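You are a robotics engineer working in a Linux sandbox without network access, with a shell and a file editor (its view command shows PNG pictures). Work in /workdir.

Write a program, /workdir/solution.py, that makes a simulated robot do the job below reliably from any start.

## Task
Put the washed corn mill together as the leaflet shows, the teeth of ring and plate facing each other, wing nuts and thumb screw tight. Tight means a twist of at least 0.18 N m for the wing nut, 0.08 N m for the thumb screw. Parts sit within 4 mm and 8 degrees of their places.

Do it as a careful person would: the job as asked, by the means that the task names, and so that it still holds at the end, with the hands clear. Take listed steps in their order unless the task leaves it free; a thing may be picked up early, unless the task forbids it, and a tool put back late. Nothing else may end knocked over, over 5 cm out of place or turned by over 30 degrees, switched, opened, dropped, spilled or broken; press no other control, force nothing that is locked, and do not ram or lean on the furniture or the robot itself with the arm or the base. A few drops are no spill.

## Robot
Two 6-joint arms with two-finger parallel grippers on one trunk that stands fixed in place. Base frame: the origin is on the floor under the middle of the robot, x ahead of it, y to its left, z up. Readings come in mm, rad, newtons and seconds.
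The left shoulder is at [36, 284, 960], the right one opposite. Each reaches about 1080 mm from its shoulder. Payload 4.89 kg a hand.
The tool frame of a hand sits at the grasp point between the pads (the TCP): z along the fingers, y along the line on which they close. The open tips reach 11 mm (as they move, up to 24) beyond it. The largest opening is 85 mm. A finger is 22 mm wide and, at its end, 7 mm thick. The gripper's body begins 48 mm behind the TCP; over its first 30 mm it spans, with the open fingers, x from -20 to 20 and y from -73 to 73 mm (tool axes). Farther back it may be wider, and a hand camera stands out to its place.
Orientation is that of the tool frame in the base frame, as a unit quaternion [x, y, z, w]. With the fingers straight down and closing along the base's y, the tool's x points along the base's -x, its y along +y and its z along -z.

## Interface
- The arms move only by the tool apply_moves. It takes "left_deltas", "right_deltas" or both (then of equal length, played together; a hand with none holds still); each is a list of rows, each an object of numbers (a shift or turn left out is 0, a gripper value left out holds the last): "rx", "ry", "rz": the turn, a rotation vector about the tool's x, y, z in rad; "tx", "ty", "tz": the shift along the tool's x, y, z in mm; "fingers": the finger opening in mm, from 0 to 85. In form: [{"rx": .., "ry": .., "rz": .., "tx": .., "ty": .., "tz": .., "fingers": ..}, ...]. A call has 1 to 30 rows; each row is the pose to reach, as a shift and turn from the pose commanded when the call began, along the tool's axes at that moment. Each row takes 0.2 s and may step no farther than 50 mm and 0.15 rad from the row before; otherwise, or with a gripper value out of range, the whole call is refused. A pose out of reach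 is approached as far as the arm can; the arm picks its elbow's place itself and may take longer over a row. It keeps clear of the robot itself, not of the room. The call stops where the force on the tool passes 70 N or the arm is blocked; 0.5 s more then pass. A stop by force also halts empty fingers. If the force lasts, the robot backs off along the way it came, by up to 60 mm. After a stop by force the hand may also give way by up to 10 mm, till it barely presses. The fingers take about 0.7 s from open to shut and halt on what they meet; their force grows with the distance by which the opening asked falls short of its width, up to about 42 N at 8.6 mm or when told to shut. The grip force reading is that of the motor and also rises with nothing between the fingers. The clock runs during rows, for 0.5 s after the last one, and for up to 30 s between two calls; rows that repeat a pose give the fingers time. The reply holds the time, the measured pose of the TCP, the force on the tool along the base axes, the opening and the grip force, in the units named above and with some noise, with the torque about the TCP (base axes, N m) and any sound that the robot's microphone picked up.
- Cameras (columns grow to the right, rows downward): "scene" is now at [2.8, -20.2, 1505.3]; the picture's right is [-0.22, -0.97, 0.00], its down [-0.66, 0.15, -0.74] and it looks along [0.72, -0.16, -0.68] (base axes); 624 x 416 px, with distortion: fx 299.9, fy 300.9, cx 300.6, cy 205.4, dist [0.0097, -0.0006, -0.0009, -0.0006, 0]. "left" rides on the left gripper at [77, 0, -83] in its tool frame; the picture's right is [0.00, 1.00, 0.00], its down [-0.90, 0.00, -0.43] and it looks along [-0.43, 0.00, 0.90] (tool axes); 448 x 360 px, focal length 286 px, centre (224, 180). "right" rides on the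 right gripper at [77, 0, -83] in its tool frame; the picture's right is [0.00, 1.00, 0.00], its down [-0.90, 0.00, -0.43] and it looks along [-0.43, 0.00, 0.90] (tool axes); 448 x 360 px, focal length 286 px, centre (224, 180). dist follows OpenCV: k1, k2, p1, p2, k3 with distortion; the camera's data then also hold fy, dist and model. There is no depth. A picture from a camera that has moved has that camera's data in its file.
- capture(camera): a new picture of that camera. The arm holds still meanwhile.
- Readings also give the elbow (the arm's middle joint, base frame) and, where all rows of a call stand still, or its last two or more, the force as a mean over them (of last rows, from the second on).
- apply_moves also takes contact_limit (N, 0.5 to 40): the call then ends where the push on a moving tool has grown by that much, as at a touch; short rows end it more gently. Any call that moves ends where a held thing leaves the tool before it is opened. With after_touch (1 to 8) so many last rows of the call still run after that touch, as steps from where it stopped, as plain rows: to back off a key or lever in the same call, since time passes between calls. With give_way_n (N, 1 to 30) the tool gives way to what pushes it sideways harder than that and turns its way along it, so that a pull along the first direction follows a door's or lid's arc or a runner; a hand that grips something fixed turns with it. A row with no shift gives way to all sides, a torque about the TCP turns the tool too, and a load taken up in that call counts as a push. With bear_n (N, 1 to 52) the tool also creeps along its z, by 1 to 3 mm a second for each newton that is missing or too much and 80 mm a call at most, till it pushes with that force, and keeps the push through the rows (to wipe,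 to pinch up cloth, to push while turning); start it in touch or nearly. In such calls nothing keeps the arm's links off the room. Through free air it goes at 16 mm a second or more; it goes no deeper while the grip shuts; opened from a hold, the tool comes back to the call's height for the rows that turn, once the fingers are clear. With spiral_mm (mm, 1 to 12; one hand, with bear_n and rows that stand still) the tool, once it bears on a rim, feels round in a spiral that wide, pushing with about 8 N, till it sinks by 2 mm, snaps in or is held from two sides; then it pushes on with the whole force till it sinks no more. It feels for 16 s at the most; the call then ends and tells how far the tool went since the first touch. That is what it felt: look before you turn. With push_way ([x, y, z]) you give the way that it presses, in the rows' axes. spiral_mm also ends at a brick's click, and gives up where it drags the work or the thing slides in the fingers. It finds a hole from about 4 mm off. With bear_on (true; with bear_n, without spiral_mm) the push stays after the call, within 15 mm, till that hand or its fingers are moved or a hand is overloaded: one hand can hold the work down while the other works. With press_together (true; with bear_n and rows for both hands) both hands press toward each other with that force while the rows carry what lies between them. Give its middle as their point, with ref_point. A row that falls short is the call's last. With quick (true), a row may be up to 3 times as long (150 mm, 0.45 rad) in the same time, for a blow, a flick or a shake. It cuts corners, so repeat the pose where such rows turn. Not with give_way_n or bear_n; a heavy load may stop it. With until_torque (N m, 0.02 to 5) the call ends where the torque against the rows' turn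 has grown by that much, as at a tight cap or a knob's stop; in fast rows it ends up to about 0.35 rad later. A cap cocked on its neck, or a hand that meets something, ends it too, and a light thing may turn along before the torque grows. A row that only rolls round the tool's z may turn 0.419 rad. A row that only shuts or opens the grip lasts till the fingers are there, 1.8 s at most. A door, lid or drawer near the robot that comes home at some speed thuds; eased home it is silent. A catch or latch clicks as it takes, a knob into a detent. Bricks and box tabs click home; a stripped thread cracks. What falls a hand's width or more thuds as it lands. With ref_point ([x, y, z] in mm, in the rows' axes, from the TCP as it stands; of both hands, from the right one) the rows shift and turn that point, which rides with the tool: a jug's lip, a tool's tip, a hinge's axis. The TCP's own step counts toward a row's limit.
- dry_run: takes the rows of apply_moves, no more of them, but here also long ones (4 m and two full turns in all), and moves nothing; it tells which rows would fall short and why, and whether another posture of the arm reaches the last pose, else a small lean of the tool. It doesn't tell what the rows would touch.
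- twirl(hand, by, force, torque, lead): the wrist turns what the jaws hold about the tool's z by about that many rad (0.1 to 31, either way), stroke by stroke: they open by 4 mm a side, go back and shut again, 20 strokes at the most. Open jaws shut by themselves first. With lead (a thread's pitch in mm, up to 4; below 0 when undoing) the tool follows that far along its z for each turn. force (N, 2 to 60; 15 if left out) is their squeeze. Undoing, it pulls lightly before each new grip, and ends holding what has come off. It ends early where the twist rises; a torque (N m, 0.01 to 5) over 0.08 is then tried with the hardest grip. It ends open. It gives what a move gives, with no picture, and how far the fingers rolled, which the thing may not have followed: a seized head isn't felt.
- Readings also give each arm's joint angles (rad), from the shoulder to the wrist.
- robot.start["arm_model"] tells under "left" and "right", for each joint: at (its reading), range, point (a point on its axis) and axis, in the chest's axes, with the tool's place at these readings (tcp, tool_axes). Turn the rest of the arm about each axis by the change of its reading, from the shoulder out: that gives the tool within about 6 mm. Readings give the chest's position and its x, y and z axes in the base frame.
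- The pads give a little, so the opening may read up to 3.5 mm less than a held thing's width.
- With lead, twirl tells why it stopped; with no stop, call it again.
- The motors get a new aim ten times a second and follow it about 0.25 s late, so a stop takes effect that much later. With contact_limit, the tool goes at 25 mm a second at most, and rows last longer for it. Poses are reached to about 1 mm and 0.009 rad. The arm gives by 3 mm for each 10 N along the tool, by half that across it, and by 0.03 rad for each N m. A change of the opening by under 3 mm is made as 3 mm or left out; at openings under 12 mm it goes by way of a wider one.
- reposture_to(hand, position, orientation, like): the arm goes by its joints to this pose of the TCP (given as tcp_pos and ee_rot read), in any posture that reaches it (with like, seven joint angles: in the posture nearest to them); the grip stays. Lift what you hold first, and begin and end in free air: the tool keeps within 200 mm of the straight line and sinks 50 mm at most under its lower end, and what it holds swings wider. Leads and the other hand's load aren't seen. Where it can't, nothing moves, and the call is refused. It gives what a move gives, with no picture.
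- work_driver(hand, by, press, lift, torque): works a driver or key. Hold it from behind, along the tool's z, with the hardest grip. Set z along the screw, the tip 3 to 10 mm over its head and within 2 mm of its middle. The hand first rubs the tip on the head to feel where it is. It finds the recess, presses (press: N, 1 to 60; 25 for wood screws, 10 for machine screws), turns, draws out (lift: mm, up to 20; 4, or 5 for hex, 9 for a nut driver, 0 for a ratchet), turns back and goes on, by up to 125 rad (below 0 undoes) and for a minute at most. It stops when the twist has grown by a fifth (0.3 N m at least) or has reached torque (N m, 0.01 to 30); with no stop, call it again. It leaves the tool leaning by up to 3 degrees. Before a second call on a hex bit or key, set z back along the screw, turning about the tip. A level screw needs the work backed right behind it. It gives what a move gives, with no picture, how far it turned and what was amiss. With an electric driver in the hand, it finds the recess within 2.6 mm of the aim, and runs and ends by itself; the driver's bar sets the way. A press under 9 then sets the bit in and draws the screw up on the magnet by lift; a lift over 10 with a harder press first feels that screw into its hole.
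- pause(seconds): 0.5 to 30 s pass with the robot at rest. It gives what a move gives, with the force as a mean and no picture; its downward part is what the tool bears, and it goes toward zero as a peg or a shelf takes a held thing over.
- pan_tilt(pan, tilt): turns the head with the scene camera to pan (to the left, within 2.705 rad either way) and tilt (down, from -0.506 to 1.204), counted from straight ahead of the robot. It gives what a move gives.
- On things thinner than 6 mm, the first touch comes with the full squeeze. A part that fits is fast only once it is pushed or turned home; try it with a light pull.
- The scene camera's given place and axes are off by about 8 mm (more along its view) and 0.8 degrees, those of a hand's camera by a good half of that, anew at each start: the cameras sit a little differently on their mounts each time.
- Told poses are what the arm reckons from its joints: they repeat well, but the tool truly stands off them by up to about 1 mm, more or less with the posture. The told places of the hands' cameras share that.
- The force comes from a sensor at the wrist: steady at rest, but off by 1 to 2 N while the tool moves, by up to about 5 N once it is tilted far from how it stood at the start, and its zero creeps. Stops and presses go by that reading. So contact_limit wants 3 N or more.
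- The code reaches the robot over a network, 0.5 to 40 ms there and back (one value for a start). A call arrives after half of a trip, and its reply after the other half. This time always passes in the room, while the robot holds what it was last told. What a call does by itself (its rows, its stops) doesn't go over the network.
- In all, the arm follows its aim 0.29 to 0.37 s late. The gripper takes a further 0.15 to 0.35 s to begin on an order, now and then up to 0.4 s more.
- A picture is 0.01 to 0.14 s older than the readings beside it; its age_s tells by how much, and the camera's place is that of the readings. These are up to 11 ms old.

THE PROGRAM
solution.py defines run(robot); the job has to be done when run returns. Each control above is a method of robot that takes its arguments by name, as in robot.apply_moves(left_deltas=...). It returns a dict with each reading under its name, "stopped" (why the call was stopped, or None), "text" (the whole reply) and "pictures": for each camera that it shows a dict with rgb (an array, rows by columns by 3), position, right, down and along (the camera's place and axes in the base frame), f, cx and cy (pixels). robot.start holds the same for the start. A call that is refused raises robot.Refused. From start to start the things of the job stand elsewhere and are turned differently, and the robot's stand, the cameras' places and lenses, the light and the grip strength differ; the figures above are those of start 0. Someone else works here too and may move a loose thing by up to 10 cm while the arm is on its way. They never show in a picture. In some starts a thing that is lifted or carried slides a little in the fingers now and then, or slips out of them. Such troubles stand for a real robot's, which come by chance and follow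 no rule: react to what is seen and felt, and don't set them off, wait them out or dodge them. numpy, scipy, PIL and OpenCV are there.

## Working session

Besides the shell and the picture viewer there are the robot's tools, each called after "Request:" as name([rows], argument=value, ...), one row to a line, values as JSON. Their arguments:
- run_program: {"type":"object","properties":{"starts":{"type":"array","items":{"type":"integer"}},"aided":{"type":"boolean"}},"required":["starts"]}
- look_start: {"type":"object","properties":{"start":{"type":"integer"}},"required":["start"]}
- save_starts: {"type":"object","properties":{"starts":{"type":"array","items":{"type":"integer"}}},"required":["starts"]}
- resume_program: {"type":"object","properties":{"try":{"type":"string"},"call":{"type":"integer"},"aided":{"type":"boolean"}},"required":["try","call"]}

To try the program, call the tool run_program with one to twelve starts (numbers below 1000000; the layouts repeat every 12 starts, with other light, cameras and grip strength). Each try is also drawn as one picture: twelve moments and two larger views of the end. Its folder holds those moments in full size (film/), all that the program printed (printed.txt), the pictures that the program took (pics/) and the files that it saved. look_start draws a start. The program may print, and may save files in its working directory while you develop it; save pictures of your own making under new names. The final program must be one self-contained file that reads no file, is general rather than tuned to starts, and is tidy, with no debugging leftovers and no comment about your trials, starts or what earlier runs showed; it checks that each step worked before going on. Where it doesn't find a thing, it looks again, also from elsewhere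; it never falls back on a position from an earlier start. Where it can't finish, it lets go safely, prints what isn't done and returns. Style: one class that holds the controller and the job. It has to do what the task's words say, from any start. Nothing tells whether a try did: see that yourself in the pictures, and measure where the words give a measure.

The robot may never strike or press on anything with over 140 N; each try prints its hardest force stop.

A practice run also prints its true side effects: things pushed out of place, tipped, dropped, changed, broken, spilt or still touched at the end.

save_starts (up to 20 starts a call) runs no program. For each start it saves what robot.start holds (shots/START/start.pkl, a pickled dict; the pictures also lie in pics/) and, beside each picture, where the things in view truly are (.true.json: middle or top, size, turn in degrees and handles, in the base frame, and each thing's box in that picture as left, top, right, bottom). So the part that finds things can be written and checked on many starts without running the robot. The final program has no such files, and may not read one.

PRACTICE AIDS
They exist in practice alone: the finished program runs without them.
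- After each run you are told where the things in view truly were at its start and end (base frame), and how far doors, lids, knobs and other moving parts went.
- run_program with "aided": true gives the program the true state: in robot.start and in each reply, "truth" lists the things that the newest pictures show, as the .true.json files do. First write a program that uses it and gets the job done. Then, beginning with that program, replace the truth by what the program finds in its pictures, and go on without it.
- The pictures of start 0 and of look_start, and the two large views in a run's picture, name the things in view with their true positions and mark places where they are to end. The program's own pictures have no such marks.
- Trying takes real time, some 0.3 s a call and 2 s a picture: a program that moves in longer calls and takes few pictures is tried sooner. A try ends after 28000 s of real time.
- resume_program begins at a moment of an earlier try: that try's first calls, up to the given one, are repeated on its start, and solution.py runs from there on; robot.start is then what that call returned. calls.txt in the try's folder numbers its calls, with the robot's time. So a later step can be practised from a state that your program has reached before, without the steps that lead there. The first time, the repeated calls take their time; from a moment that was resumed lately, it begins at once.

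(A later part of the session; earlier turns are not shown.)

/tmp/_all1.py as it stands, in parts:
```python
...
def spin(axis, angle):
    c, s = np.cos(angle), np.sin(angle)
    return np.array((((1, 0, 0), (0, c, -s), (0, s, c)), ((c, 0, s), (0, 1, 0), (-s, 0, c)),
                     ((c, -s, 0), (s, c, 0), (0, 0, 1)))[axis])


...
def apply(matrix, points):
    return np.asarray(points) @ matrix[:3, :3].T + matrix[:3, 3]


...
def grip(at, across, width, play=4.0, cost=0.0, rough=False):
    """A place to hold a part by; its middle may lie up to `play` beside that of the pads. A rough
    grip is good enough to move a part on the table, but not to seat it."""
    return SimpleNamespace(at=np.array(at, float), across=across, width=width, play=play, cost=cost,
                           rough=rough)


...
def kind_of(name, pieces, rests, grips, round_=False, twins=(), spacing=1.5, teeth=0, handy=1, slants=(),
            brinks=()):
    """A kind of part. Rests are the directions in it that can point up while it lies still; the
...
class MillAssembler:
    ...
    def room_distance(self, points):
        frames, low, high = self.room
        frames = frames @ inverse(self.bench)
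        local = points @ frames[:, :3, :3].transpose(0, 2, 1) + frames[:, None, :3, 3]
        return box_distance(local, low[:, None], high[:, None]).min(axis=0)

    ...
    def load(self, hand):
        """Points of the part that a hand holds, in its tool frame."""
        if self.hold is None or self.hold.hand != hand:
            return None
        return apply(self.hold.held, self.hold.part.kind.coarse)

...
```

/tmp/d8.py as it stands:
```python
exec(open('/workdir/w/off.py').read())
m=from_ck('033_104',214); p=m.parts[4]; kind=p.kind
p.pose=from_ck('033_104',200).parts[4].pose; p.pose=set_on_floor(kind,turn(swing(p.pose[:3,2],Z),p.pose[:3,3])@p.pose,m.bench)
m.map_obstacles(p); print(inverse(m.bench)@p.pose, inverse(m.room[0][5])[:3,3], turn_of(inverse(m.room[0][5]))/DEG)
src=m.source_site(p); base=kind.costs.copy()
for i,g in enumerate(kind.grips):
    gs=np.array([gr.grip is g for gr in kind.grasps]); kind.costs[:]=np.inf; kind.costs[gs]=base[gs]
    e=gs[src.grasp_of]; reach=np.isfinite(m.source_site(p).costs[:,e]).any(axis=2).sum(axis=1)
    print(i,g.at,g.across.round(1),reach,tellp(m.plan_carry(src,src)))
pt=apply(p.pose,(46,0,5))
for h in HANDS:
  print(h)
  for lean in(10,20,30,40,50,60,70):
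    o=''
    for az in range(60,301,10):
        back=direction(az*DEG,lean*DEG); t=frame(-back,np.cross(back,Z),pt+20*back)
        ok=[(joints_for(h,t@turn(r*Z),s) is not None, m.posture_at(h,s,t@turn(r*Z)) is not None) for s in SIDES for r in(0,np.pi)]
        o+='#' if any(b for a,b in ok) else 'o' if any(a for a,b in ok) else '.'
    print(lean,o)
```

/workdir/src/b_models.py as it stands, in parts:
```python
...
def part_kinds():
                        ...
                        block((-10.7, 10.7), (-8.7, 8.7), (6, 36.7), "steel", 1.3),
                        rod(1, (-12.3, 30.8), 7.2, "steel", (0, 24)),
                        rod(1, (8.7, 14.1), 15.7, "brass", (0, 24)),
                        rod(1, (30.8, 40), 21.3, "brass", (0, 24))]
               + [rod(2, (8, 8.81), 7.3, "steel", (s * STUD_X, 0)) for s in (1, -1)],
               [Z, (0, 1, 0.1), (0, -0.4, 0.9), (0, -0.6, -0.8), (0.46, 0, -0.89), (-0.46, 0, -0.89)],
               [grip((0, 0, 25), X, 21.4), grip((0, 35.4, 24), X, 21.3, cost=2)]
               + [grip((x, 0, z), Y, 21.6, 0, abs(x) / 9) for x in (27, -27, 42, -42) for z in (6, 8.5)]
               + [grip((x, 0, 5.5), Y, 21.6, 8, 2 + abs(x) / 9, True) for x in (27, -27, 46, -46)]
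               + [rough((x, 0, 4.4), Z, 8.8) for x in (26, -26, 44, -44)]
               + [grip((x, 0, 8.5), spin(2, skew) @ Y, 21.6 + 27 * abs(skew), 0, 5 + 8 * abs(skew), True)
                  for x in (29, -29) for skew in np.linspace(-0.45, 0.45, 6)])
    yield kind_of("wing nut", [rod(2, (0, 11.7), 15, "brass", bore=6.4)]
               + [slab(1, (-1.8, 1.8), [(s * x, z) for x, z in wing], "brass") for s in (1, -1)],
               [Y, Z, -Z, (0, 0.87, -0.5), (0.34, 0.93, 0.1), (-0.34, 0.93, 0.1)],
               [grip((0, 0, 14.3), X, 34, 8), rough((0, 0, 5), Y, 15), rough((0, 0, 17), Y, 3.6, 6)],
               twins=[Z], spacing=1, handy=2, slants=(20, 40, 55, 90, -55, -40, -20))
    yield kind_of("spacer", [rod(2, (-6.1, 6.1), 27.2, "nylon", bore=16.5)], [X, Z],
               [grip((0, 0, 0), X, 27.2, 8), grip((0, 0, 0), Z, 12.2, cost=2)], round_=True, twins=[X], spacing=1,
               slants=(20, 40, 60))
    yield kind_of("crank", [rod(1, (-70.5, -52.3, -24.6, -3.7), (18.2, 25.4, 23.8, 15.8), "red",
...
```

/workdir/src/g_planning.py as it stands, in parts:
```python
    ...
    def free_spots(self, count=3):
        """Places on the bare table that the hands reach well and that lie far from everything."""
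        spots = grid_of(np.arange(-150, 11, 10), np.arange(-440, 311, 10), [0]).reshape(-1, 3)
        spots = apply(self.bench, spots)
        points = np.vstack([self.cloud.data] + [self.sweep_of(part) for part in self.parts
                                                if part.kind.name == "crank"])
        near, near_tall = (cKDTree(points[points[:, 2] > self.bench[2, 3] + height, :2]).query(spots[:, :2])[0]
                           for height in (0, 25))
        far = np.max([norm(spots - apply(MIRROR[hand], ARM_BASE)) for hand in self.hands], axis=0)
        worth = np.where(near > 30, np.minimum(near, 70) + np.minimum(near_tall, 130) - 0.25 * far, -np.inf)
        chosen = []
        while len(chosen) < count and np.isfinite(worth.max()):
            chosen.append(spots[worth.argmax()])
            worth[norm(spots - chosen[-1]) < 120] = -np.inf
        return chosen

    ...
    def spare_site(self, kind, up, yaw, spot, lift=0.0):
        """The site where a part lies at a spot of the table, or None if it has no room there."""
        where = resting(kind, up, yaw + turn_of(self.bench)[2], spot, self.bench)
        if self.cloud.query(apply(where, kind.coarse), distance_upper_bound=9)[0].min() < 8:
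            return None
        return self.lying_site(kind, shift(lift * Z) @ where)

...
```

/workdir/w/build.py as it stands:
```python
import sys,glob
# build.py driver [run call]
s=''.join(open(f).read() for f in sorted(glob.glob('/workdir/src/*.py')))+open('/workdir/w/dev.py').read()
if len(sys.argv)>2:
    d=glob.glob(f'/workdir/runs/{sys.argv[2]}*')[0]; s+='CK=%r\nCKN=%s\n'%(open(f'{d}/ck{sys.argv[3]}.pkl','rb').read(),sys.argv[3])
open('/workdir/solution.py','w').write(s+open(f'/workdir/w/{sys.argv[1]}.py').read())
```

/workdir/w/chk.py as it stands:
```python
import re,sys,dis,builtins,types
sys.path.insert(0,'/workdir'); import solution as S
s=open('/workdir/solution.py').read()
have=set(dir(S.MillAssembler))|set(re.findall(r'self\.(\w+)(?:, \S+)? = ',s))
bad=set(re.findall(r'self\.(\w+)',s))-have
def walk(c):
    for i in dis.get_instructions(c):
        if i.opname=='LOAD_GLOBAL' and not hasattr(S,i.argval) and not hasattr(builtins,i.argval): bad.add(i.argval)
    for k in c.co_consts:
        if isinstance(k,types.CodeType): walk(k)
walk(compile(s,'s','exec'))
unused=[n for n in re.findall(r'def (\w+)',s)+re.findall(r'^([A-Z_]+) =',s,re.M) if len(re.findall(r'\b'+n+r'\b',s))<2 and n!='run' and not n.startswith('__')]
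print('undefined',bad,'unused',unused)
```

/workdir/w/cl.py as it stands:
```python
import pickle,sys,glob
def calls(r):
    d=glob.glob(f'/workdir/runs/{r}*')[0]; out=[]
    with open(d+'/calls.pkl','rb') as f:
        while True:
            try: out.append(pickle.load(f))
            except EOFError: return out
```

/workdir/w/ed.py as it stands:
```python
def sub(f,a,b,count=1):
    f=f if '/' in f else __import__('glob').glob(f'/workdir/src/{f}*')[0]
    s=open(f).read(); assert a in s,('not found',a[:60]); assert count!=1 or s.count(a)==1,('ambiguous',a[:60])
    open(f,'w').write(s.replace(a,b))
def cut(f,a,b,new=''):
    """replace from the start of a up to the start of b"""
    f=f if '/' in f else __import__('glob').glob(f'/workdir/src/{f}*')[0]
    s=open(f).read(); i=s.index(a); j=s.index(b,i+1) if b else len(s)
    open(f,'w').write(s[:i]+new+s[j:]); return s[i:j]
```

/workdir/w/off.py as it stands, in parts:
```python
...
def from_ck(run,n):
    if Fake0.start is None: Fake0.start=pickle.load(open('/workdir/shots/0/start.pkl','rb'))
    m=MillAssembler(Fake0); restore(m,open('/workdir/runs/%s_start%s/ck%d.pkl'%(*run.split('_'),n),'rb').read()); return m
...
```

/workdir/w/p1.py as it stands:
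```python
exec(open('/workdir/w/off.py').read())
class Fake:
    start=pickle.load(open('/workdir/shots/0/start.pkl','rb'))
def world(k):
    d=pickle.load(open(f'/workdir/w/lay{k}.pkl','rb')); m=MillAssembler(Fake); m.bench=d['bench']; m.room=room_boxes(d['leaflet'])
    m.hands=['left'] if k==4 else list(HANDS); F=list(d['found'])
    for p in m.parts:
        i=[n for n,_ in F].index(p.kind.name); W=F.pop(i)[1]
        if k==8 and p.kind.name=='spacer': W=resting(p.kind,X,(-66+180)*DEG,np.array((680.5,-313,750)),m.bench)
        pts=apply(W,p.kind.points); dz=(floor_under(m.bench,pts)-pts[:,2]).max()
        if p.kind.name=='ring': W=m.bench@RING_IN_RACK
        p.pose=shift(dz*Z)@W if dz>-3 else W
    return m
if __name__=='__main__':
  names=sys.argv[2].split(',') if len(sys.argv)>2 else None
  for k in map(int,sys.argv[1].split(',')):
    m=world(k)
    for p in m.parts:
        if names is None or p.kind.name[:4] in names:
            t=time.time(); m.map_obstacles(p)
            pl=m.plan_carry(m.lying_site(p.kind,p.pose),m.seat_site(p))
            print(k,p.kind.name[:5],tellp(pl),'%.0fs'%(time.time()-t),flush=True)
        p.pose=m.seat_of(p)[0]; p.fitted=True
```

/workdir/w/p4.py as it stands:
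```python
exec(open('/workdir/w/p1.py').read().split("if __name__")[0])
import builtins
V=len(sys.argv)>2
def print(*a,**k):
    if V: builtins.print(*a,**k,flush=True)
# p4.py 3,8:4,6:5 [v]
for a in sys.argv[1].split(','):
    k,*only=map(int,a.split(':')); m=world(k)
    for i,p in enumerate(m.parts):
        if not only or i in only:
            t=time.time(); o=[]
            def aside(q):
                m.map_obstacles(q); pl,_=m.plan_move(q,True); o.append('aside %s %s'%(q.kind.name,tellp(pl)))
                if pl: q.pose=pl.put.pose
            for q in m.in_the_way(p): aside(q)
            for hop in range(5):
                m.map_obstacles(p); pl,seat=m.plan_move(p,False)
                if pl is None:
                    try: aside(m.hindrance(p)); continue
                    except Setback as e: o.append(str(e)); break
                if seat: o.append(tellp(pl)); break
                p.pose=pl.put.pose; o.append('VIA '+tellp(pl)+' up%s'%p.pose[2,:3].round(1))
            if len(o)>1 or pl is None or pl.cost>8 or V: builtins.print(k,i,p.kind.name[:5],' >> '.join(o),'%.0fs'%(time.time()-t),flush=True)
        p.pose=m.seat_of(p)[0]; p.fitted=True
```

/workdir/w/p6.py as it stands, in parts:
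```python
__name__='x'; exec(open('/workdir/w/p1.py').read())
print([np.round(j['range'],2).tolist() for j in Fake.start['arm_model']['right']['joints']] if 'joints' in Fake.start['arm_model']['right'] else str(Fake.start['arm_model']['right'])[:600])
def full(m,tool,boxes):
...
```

```bash
cd /workdir; export OMP_NUM_THREADS=1; python - <<'E'
import pickle
d=pickle.load(open('/workdir/shots/0/start.pkl','rb'))['arm_model']['left']
print([j['range'] for j in (d['joints'] if 'joints' in d else d.values()) if isinstance(j,dict)])
exec(open('/workdir/w/ed.py').read())
sub('b_','''               + [grip((x, 0, 5.5), Y, 21.6, 8, 2 + abs(x) / 9, True) for x in (27, -27, 46, -46)]
''','')
cut('b_','               + [grip((x, 0, 8.5), spin(2, skew)','    yield kind_of("wing nut"','''               + [grip((x, 0, 5.5), spin(2, skew) @ Y, 21.6 + 27 * abs(skew), 8, 4 + 8 * abs(skew), True)
                  for x in (31, -31) for skew in (-0.45, -0.25, -0.12, 0.12, 0.25, 0.45)])
''')
sub('g_','np.arange(-440, 311, 10)','np.arange(-440, 291, 10)')
sub('g_','''        if self.cloud.query(apply(where, kind.coarse), distance_upper_bound=9)[0].min() < 8:
''','''        points = apply(where, kind.coarse)
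        if min(self.cloud.query(points, distance_upper_bound=9)[0].min(), self.room_distance(points + 9 * Z).min()) < 8:
''')
E
python w/p4.py 8:4 v | tail -1 & python /tmp/d8.py | cut -c1-130 | grep  "lean"; wait
```

```text
[]
14 [31.   0.   5.5] [0.4 0.9 0. ] [7 0] l 16.9 w33 ox-8 d2.5 | lean40 az135 s1 c1.7 | lean40 az135 s1 c1.7
15 [31.   0.   5.5] [0.2 1.  0. ] [7 0] l 17.9 w28 ox-8 d2.5 | lean50 az147 s1 c1.6 | lean50 az147 s1 c1.6
16 [31.   0.   5.5] [0.1 1.  0. ] [5 0] l 18.0 w24 ox-8 d2.5 | lean50 az154 s1 c1.6 | lean50 az154 s1 c1.6
8 4 yoke VIA l 17.0 w24 ox-8 d2.5 | lean49 az155 s1 c1.4 | lean50 az-156 s1 c1.6 up[0. 0. 1.] >> l 1.2 w21 ox-2 d11.0 | lean15 az-60 s1 c6.0 | lean15 az89 s1 c6.0 6s
```

```bash
cd /workdir && ls && wc -l src/*.py && python w/build.py t4 && python w/chk.py
```

```text
pics
runs
shots
solution.py
src
start0
w
   261 src/a_geometry.py
   231 src/b_models.py
   334 src/c_arm.py
   508 src/d_vision.py
   238 src/e_motion.py
   350 src/f_looking.py
   368 src/g_planning.py
   282 src/h_handling.py
    87 src/i_threads.py
   114 src/j_job.py
  2773 total
undefined {'CKN'} unused ['true_world']
```

```bash
cd /workdir && cat w/final.py && cat w/sum.sh && cat w/build.py && ls w | head -100 && df -h /workdir | tail -1 && free -m
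```

```text
import glob
s=''.join(l for f in sorted(glob.glob('/workdir/src/*.py')) for l in open(f) if not l.rstrip().endswith('#DBG'))
open('/workdir/solution.py','w').write(s+'\n\ndef run(robot):\n    MillAssembler(robot).assemble()\n')
#!/bin/bash
for d in /workdir/runs/$1*; do echo "== ${d##*/} $(grep checkpoint $d/log.txt | tail -1 | cut -c14-)"; awk '/^#####/{p=$2} /checkpoint/{c=$3} /^Setback|^Giving|^Not done|put together|Error|rather|no route|passed its|thud|hidden/{print "  " p "@" c ": " substr($0,1,90)}' $d/log.txt | sed 's/Setback: the //' | head -${2:-10}; done
import sys,glob
# build.py driver [run call]
s=''.join(open(f).read() for f in sorted(glob.glob('/workdir/src/*.py')))+open('/workdir/w/dev.py').read()
if len(sys.argv)>2:
    d=glob.glob(f'/workdir/runs/{sys.argv[2]}*')[0]; s+='CK=%r\nCKN=%s\n'%(open(f'{d}/ck{sys.argv[3]}.pkl','rb').read(),sys.argv[3])
open('/workdir/solution.py','w').write(s+open(f'/workdir/w/{sys.argv[1]}.py').read())
a.png
b.png
b1.py
ba0.py
build.py
c1.py
c2.py
c2.sh
c3.py
cal.pkl
chk.py
cl.py
d1.py
d2.py
d3.py
dev.py
dr.sh
e1.py
e2.py
e3.py
e4.py
ed.py
final.py
geo.py
i1.py
ih.py
ih2.py
kin.py
l1.py
lay0.pkl
lay10.pkl
lay11.pkl
lay2.pkl
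lay3.pkl
lay4.pkl
lay5.pkl
lay6.pkl
lay7.pkl
lay8.pkl
lay9.pkl
lg.sh
lib0.py
m1.py
m2.py
m3.py
m4.py
m4lib.py
m5.py
mc.py
mc2.py
mont.py
moved.py
nuts.py
o1.txt
o2.txt
o24.png
o26.png
o27.png
o28.png
o29.png
o30.png
o31.png
o32.png
o33.png
o34.png
o35.png
off.py
old_solution.py
p1.py
p2.py
p3.py
p4.py
p5.py
p6.py
p7.py
r1.py
seg.sh
short.sh
sum.sh
sv.py
t1.py
t10.py
t2.py
t3.py
t4.py
t5.py
t6.py
t7.py
t8.py
t9.py
tr.py
v1.py
view.py
x1.py
/dev/vda        252G  2.3G   79G   3% /
               total        used        free      shared  buff/cache   available
Mem:            3984         374        3516          13         319        3609
Swap:              0           0           0
```

Request:
run_program(starts=[105,106,114,115,116])

```text
start 105: the program ran to its end; ended at 2201 s after 958 calls; force stops 0; side effects: none; picture: runs/034_start105/film.png
truly, at the start (base frame, mm): feed auger middle [676.0, 35.0, 764.0], turned -90.0 degrees; grinding ring middle [673.0, -109.0, 777.0], turned -90.0 degrees; grinding plate middle [800.0, -22.0, 768.0], turned 54.0 degrees; brass collar middle [621.0, -200.0, 751.0], turned -15.0 degrees; yoke middle [814.0, 131.0, 758.0], turned -100.0 degrees; nylon spacer middle [880.0, -313.0, 753.0], turned 74.0 degrees; crank middle [925.0, -459.0, 830.0], turned -90.0 degrees; hopper middle [649.0, -548.0, 778.0], turned 140.0 degrees; wooden hopper lid middle [756.0, -333.0, 758.0], turned -143.0 degrees; small enamel cup middle [808.0, 44.0, 757.0], turned -1.0 degrees; wing nut middle [888.0, -381.0, 747.0], turned -152.0 degrees; wing nut middle [803.0, -200.0, 749.0], turned 47.0 degrees; thumb screw middle [814.0, -546.0, 746.0], turned -56.0 degrees
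truly, at the end (base frame, mm): grinding ring middle [880.0, -126.0, 889.0], turned -90.0 degrees; grinding plate middle [880.0, -114.0, 888.0], turned -90.0 degrees; brass collar middle [880.0, -97.0, 888.0], turned -90.0 degrees; yoke middle [881.0, -59.0, 884.0], turned -90.0 degrees; nylon spacer middle [880.0, -241.0, 889.0], turned -90.0 degrees; crank middle [880.0, -287.0, 845.0], turned -89.0 degrees; hopper middle [880.0, -175.0, 954.0], turned -101.0 degrees; wooden hopper lid middle [880.0, -175.0, 1002.0], turned 173.0 degrees; small enamel cup middle [880.0, -108.0, 769.0], turned -71.0 degrees; wing nut middle [828.0, -72.0, 886.0], turned 52.0 degrees; wing nut middle [932.0, -72.0, 886.0], turned 33.0 degrees; thumb screw middle [880.0, -258.0, 919.0], turned 87.0 degrees

start 106: the program ran to its end; ended at 1942 s after 818 calls; force stops 0; side effects: none; picture: runs/034_start106/film.png
truly, at the start (base frame, mm): feed auger middle [652.0, 105.0, 764.0], turned 68.0 degrees; grinding ring middle [673.0, -109.0, 777.0], turned -90.0 degrees; grinding plate middle [979.0, -293.0, 749.0], turned 148.0 degrees; brass collar middle [689.0, -371.0, 759.0], turned -100.0 degrees; yoke middle [777.0, 79.0, 758.0], turned -154.0 degrees; nylon spacer middle [737.0, -423.0, 753.0], turned 3.0 degrees; crank middle [925.0, -459.0, 830.0], turned -90.0 degrees; hopper middle [833.0, -517.0, 778.0], turned -67.0 degrees; wooden hopper lid middle [839.0, -303.0, 757.0], turned 172.0 degrees; small enamel cup middle [885.0, 117.0, 757.0], turned 13.0 degrees; wing nut middle [647.0, -310.0, 755.0], turned 132.0 degrees; wing nut middle [707.0, -158.0, 755.0], turned 111.0 degrees; thumb screw middle [645.0, -546.0, 746.0], turned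 94.0 degrees
truly, at the end (base frame, mm): grinding ring middle [880.0, -126.0, 889.0], turned -90.0 degrees; grinding plate middle [880.0, -112.0, 889.0], turned -90.0 degrees; brass collar middle [880.0, -94.0, 888.0], turned 90.0 degrees; yoke middle [881.0, -58.0, 884.0], turned -90.0 degrees; nylon spacer middle [880.0, -241.0, 889.0], turned -90.0 degrees; crank middle [880.0, -287.0, 845.0], turned -90.0 degrees; hopper middle [880.0, -175.0, 954.0], turned 53.0 degrees; wooden hopper lid middle [880.0, -175.0, 1002.0], turned -95.0 degrees; small enamel cup middle [881.0, -109.0, 769.0], turned -17.0 degrees; wing nut middle [932.0, -72.0, 886.0], turned 102.0 degrees; wing nut middle [828.0, -72.0, 886.0], turned 89.0 degrees; thumb screw middle [880.0, -258.0, 919.0], turned 90.0 degrees

start 114: the program ran to its end; ended at 2713 s after 1093 calls; force stops 0; side effects: none; picture: runs/034_start114/film.png
truly, at the start (base frame, mm): feed auger middle [828.0, 288.0, 756.0], turned 178.0 degrees; grinding ring middle [673.0, -9.0, 777.0], turned -90.0 degrees; grinding plate middle [881.0, 90.0, 749.0], turned -90.0 degrees; brass collar middle [751.0, 90.0, 751.0], turned 23.0 degrees; yoke middle [846.0, 174.0, 758.0], turned 84.0 degrees; nylon spacer middle [863.0, -343.0, 753.0], turned -106.0 degrees; crank middle [925.0, -359.0, 830.0], turned -90.0 degrees; hopper middle [753.0, -394.0, 778.0], turned -2.0 degrees; wooden hopper lid middle [925.0, -211.0, 757.0], turned 25.0 degrees; small enamel cup middle [780.0, 13.0, 757.0], turned -81.0 degrees; wing nut middle [981.0, -355.0, 747.0], turned 63.0 degrees; wing nut middle [846.0, -427.0, 747.0], turned 43.0 degrees; thumb screw middle [772.0, -253.0, 746.0], turned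 -61.0 degrees
truly, at the end (base frame, mm): grinding ring middle [880.0, -27.0, 889.0], turned -90.0 degrees; grinding plate middle [880.0, -13.0, 888.0], turned -90.0 degrees; brass collar middle [880.0, 4.0, 888.0], turned -90.0 degrees; yoke middle [880.0, 41.0, 884.0], turned -90.0 degrees; nylon spacer middle [880.0, -141.0, 889.0], turned -90.0 degrees; crank middle [880.0, -187.0, 845.0], turned -90.0 degrees; hopper middle [880.0, -76.0, 954.0], turned 164.0 degrees; wooden hopper lid middle [880.0, -76.0, 1002.0], turned 115.0 degrees; small enamel cup middle [880.0, -9.0, 769.0], turned 61.0 degrees; wing nut middle [932.0, 28.0, 886.0], turned 75.0 degrees; wing nut middle [828.0, 28.0, 886.0], turned 87.0 degrees; thumb screw middle [880.0, -158.0, 919.0], turned 90.0 degrees

start 115: the program ran to its end; ended at 1731 s after 753 calls; force stops 0; side effects: none; picture: runs/034_start115/film.png
truly, at the start (base frame, mm): feed auger middle [676.0, 135.0, 764.0], turned -90.0 degrees; grinding ring middle [673.0, -9.0, 777.0], turned -90.0 degrees; grinding plate middle [673.0, -123.0, 760.0], turned -100.0 degrees; brass collar middle [782.0, -153.0, 751.0], turned -129.0 degrees; yoke middle [933.0, 167.0, 758.0], turned -149.0 degrees; nylon spacer middle [671.0, -309.0, 761.0], turned -79.0 degrees; crank middle [925.0, -359.0, 830.0], turned -90.0 degrees; hopper middle [785.0, -491.0, 778.0], turned 164.0 degrees; wooden hopper lid middle [925.0, -213.0, 757.0], turned 147.0 degrees; small enamel cup middle [771.0, 128.0, 757.0], turned 158.0 degrees; wing nut middle [794.0, 29.0, 747.0], turned 90.0 degrees; wing nut middle [670.0, -415.0, 747.0], turned 152.0 degrees; thumb screw middle [677.0, -261.0, 754.0], turned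 -161.0 degrees
truly, at the end (base frame, mm): grinding ring middle [880.0, -27.0, 889.0], turned -90.0 degrees; grinding plate middle [880.0, -13.0, 888.0], turned -91.0 degrees; brass collar middle [880.0, 4.0, 888.0], turned -90.0 degrees; yoke middle [880.0, 41.0, 884.0], turned -90.0 degrees; nylon spacer middle [880.0, -141.0, 889.0], turned 90.0 degrees; crank middle [879.0, -187.0, 845.0], turned -91.0 degrees; hopper middle [881.0, -76.0, 954.0], turned -32.0 degrees; wooden hopper lid middle [881.0, -76.0, 1002.0], turned -94.0 degrees; small enamel cup middle [881.0, -9.0, 769.0], turned 83.0 degrees; wing nut middle [932.0, 28.0, 886.0], turned 78.0 degrees; wing nut middle [828.0, 28.0, 886.0], turned 89.0 degrees; thumb screw middle [881.0, -158.0, 919.0], turned 88.0 degrees

start 116: the program ran to its end; ended at 2249 s after 921 calls; force stops 0; side effects: none; picture: runs/034_start116/film.png
truly, at the start (base frame, mm): feed auger middle [676.0, 135.0, 764.0], turned -90.0 degrees; grinding ring middle [673.0, -9.0, 777.0], turned -90.0 degrees; grinding plate middle [766.0, -55.0, 749.0], turned -7.0 degrees; brass collar middle [724.0, 23.0, 751.0], turned 89.0 degrees; yoke middle [1028.0, 43.0, 758.0], turned 71.0 degrees; nylon spacer middle [680.0, -313.0, 761.0], turned -66.0 degrees; crank middle [925.0, -359.0, 830.0], turned -90.0 degrees; hopper middle [716.0, -456.0, 778.0], turned -3.0 degrees; wooden hopper lid middle [845.0, -211.0, 757.0], turned 92.0 degrees; small enamel cup middle [760.0, 142.0, 757.0], turned 3.0 degrees; wing nut middle [750.0, -374.0, 747.0], turned 8.0 degrees; wing nut middle [674.0, -231.0, 755.0], turned -86.0 degrees; thumb screw middle [735.0, -243.0, 746.0], turned -166.0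 degrees
truly, at the end (base frame, mm): feed auger middle [880.0, -79.0, 889.0], turned -90.0 degrees; grinding ring middle [880.0, -27.0, 889.0], turned -90.0 degrees; grinding plate middle [880.0, -13.0, 888.0], turned -91.0 degrees; brass collar middle [880.0, 5.0, 888.0], turned 90.0 degrees; yoke middle [880.0, 41.0, 884.0], turned -90.0 degrees; nylon spacer middle [880.0, -141.0, 889.0], turned -90.0 degrees; crank middle [880.0, -188.0, 845.0], turned -90.0 degrees; hopper middle [880.0, -75.0, 954.0], turned 161.0 degrees; wooden hopper lid middle [880.0, -75.0, 1002.0], turned 84.0 degrees; small enamel cup middle [880.0, -9.0, 769.0], turned -72.0 degrees; wing nut middle [828.0, 28.0, 886.0], turned 25.0 degrees; thumb screw middle [880.0, -159.0, 919.0], turned 60.0 degrees
```

```bash
cd /workdir && w/sum.sh 034 20; grep -c leant runs/034*/log.txt; for d in runs/034*; do echo $d; cat $d/printed.txt | tail -8 | cut -c1-200; done
```

```text
== 034_start105  949 clock 2169.4 cpu 284 pic 133 MB 308
  wing@376: wing nut slipped out of the fingers.
  thumb@551: thumb screw has slid too far in the fingers.
  thumb@642: thumb screw slipped out of the fingers.
  thumb@710: thumb screw slipped out of the fingers.
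  cup@894: cup slipped out of the fingers.
  cup@914:  in hand hidden
  cup@914:  in hand hidden
  cup@949: The mill is put together.
== 034_start106  807 clock 1902.8 cpu 227 pic 128 MB 296
  yoke@186: yoke has slid too far in the fingers.
  wing@390: wing nut slipped out of the fingers.
  crank@542: lid slipped out of the fingers.
  cup@781:  in hand hidden
  cup@807: The mill is put together.
== 034_start114  1085 clock 2681.9 cpu 358 pic 168 MB 301
  plate@106: spacer seems to have been moved.
  crank@526: crank slipped out of the fingers.
  crank@571: crank slipped out of the fingers.
  crank@668: thumb screw seems to have been moved.
  thumb@701: [717] apply_moves heard: thud|stopped in row 28 (right hand): the held thing left the tool
  thumb@701: crank slipped out of the fingers.
  thumb@765: crank slipped out of the fingers.
  thumb@838: thumb screw slipped out of the fingers.
  cup@1022: cup slipped out of the fingers.
  cup@1043:  in hand hidden
  cup@1043:  in hand hidden
  cup@1085: The mill is put together.
== 034_start115  745 clock 1704.3 cpu 193 pic 116 MB 284
  wing@190: lid seems to have been moved.
  cup@718:  in hand hidden
  cup@745: The mill is put together.
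== 034_start116  913 clock 2225.5 cpu 312 pic 141 MB 315
  yoke@194: spacer seems to have been moved.
  wing@280: [301] apply_moves heard: thud|stopped in row 19 (left hand): the held thing left the tool;
  wing@280: wing nut slipped out of the fingers.
  wing@333: wing nut slipped out of the fingers.
  lid@804: lid slipped out of the fingers.
  cup@886:  in hand hidden
  cup@913: The mill is put together.
runs/034_start105/log.txt:0
runs/034_start106/log.txt:0
runs/034_start114/log.txt:0
runs/034_start115/log.txt:0
runs/034_start116/log.txt:0
runs/034_start105
runs/034_start106
runs/034_start114
runs/034_start115
runs/034_start116
```

View /workdir/runs/034_start116/film.png

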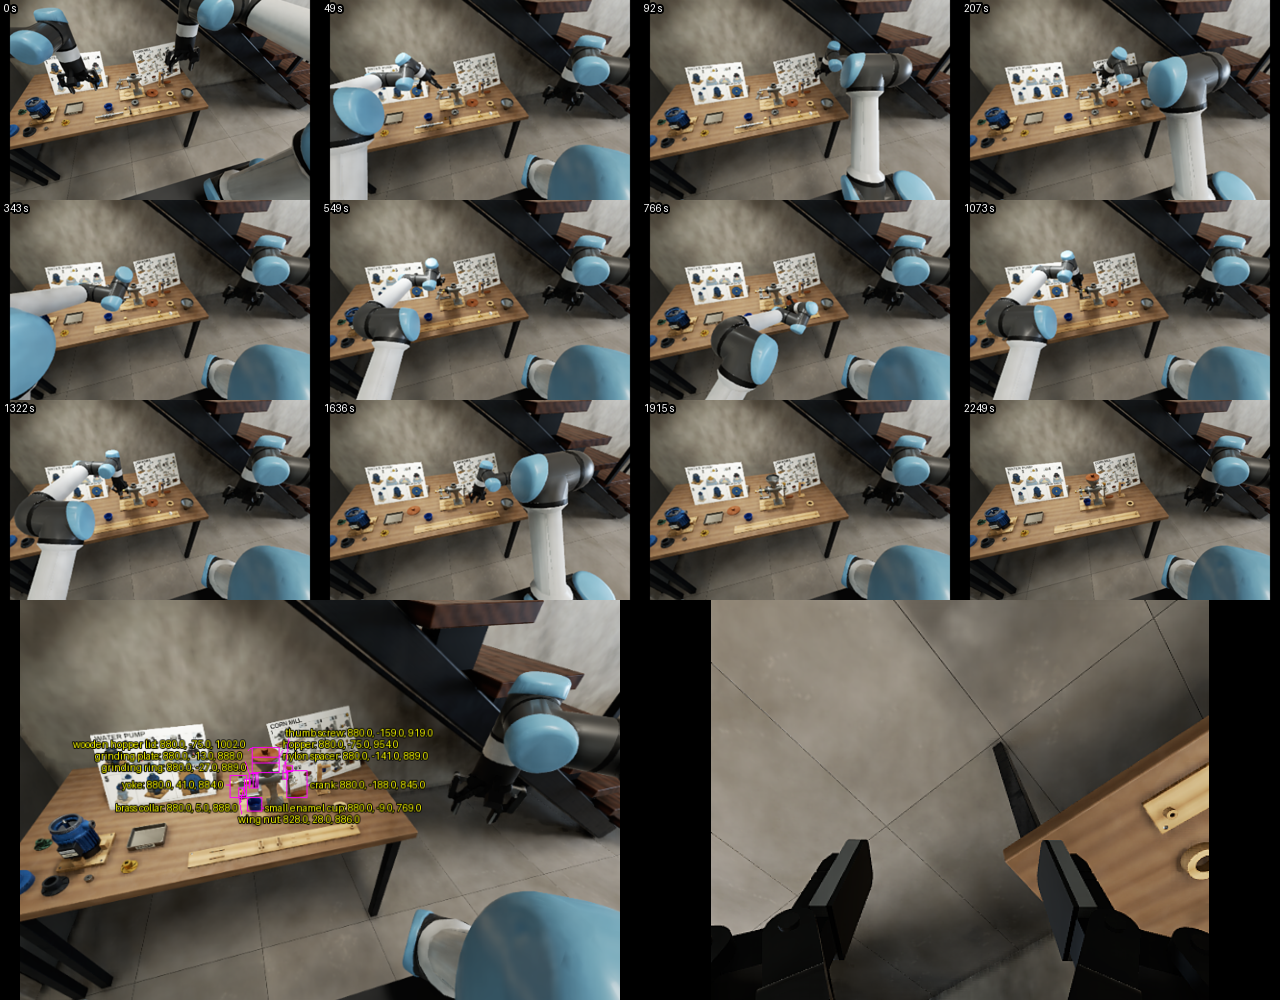

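```bash
cd /workdir && grep -n "twirl\|tight\|torque" runs/034_start116/log.txt | cut -c1-220 | tail -20; cat w/seg.sh; cat w/tr.py
```

```text
214:[428] apply_moves stopped in row 18 (left hand): the torque grew by the amount asked; the commanded pose is now the measured one
258:[533] apply_moves stopped in row 12 (left hand): the torque grew by the amount asked; the commanded pose is now the measured one
369:[757] apply_moves stopped in row 11 (right hand): the torque grew by the amount asked; the commanded pose is now the measured one
#!/bin/bash
# seg.sh 030_73 from_ck to_ck [pattern] [width]
awk -v a=$2 -v b=$3 '/== checkpoint/{c=$3; if(c>=a&&c<b) printf "[%s] ",c" p"$9; next} c>=a&&c<b' /workdir/runs/${1%_*}_start${1#*_}/log.txt | grep -E "${4:-.}" | grep -v "changed by as much\|absent" | sed -E 's/([0-9]\.[0-9][0-9])[0-9]+/\1/g; s/\.([] ])/\1/g; s/-0([] ])/0\1/g' | cut -c1-${5:-170}
exec(open('/workdir/w/off.py').read())
from cl import calls
# tr.py 033_104 ck from to
run,ck,a,b=sys.argv[1],*map(int,sys.argv[2:5])
m=from_ck(run,ck); C={c['n']:c for c in calls(run.replace('_','_start'))}
for n in range(a,b):
    c=C[n]
    if c['name']=='capture': print(n,'capture',c['cam']); continue
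    m.state=dict(c['state']); h='left' if 'left_deltas' in c['kw'] else 'right' if 'right_deltas' in c['kw'] else h
    j=m.joints(h); tool,ch=arm_chain(h,j); rd=m.room_distance(ARM_BLEND@ch)-ARM_RADII; g,cu=m.nearest_to_hand(m.tool(h),hand_boxes(m.opening(h),m.opening(h)),30)
    print(n,c['state']['clock'],' '.join('%s=%s'%(k[:5],len(v) if hasattr(v,'__len__') else v) for k,v in c['kw'].items()),apply(inverse(m.bench),m.tool(h)[:3,3]).round(1),'o',m.opening(h),'F',m.force(h),'arm %.0f hand %.1f'%(rd.min(),g),'' if cu is None else apply(inverse(m.bench),cu).round(),(c['state']['stopped'] or '')[:30])
```

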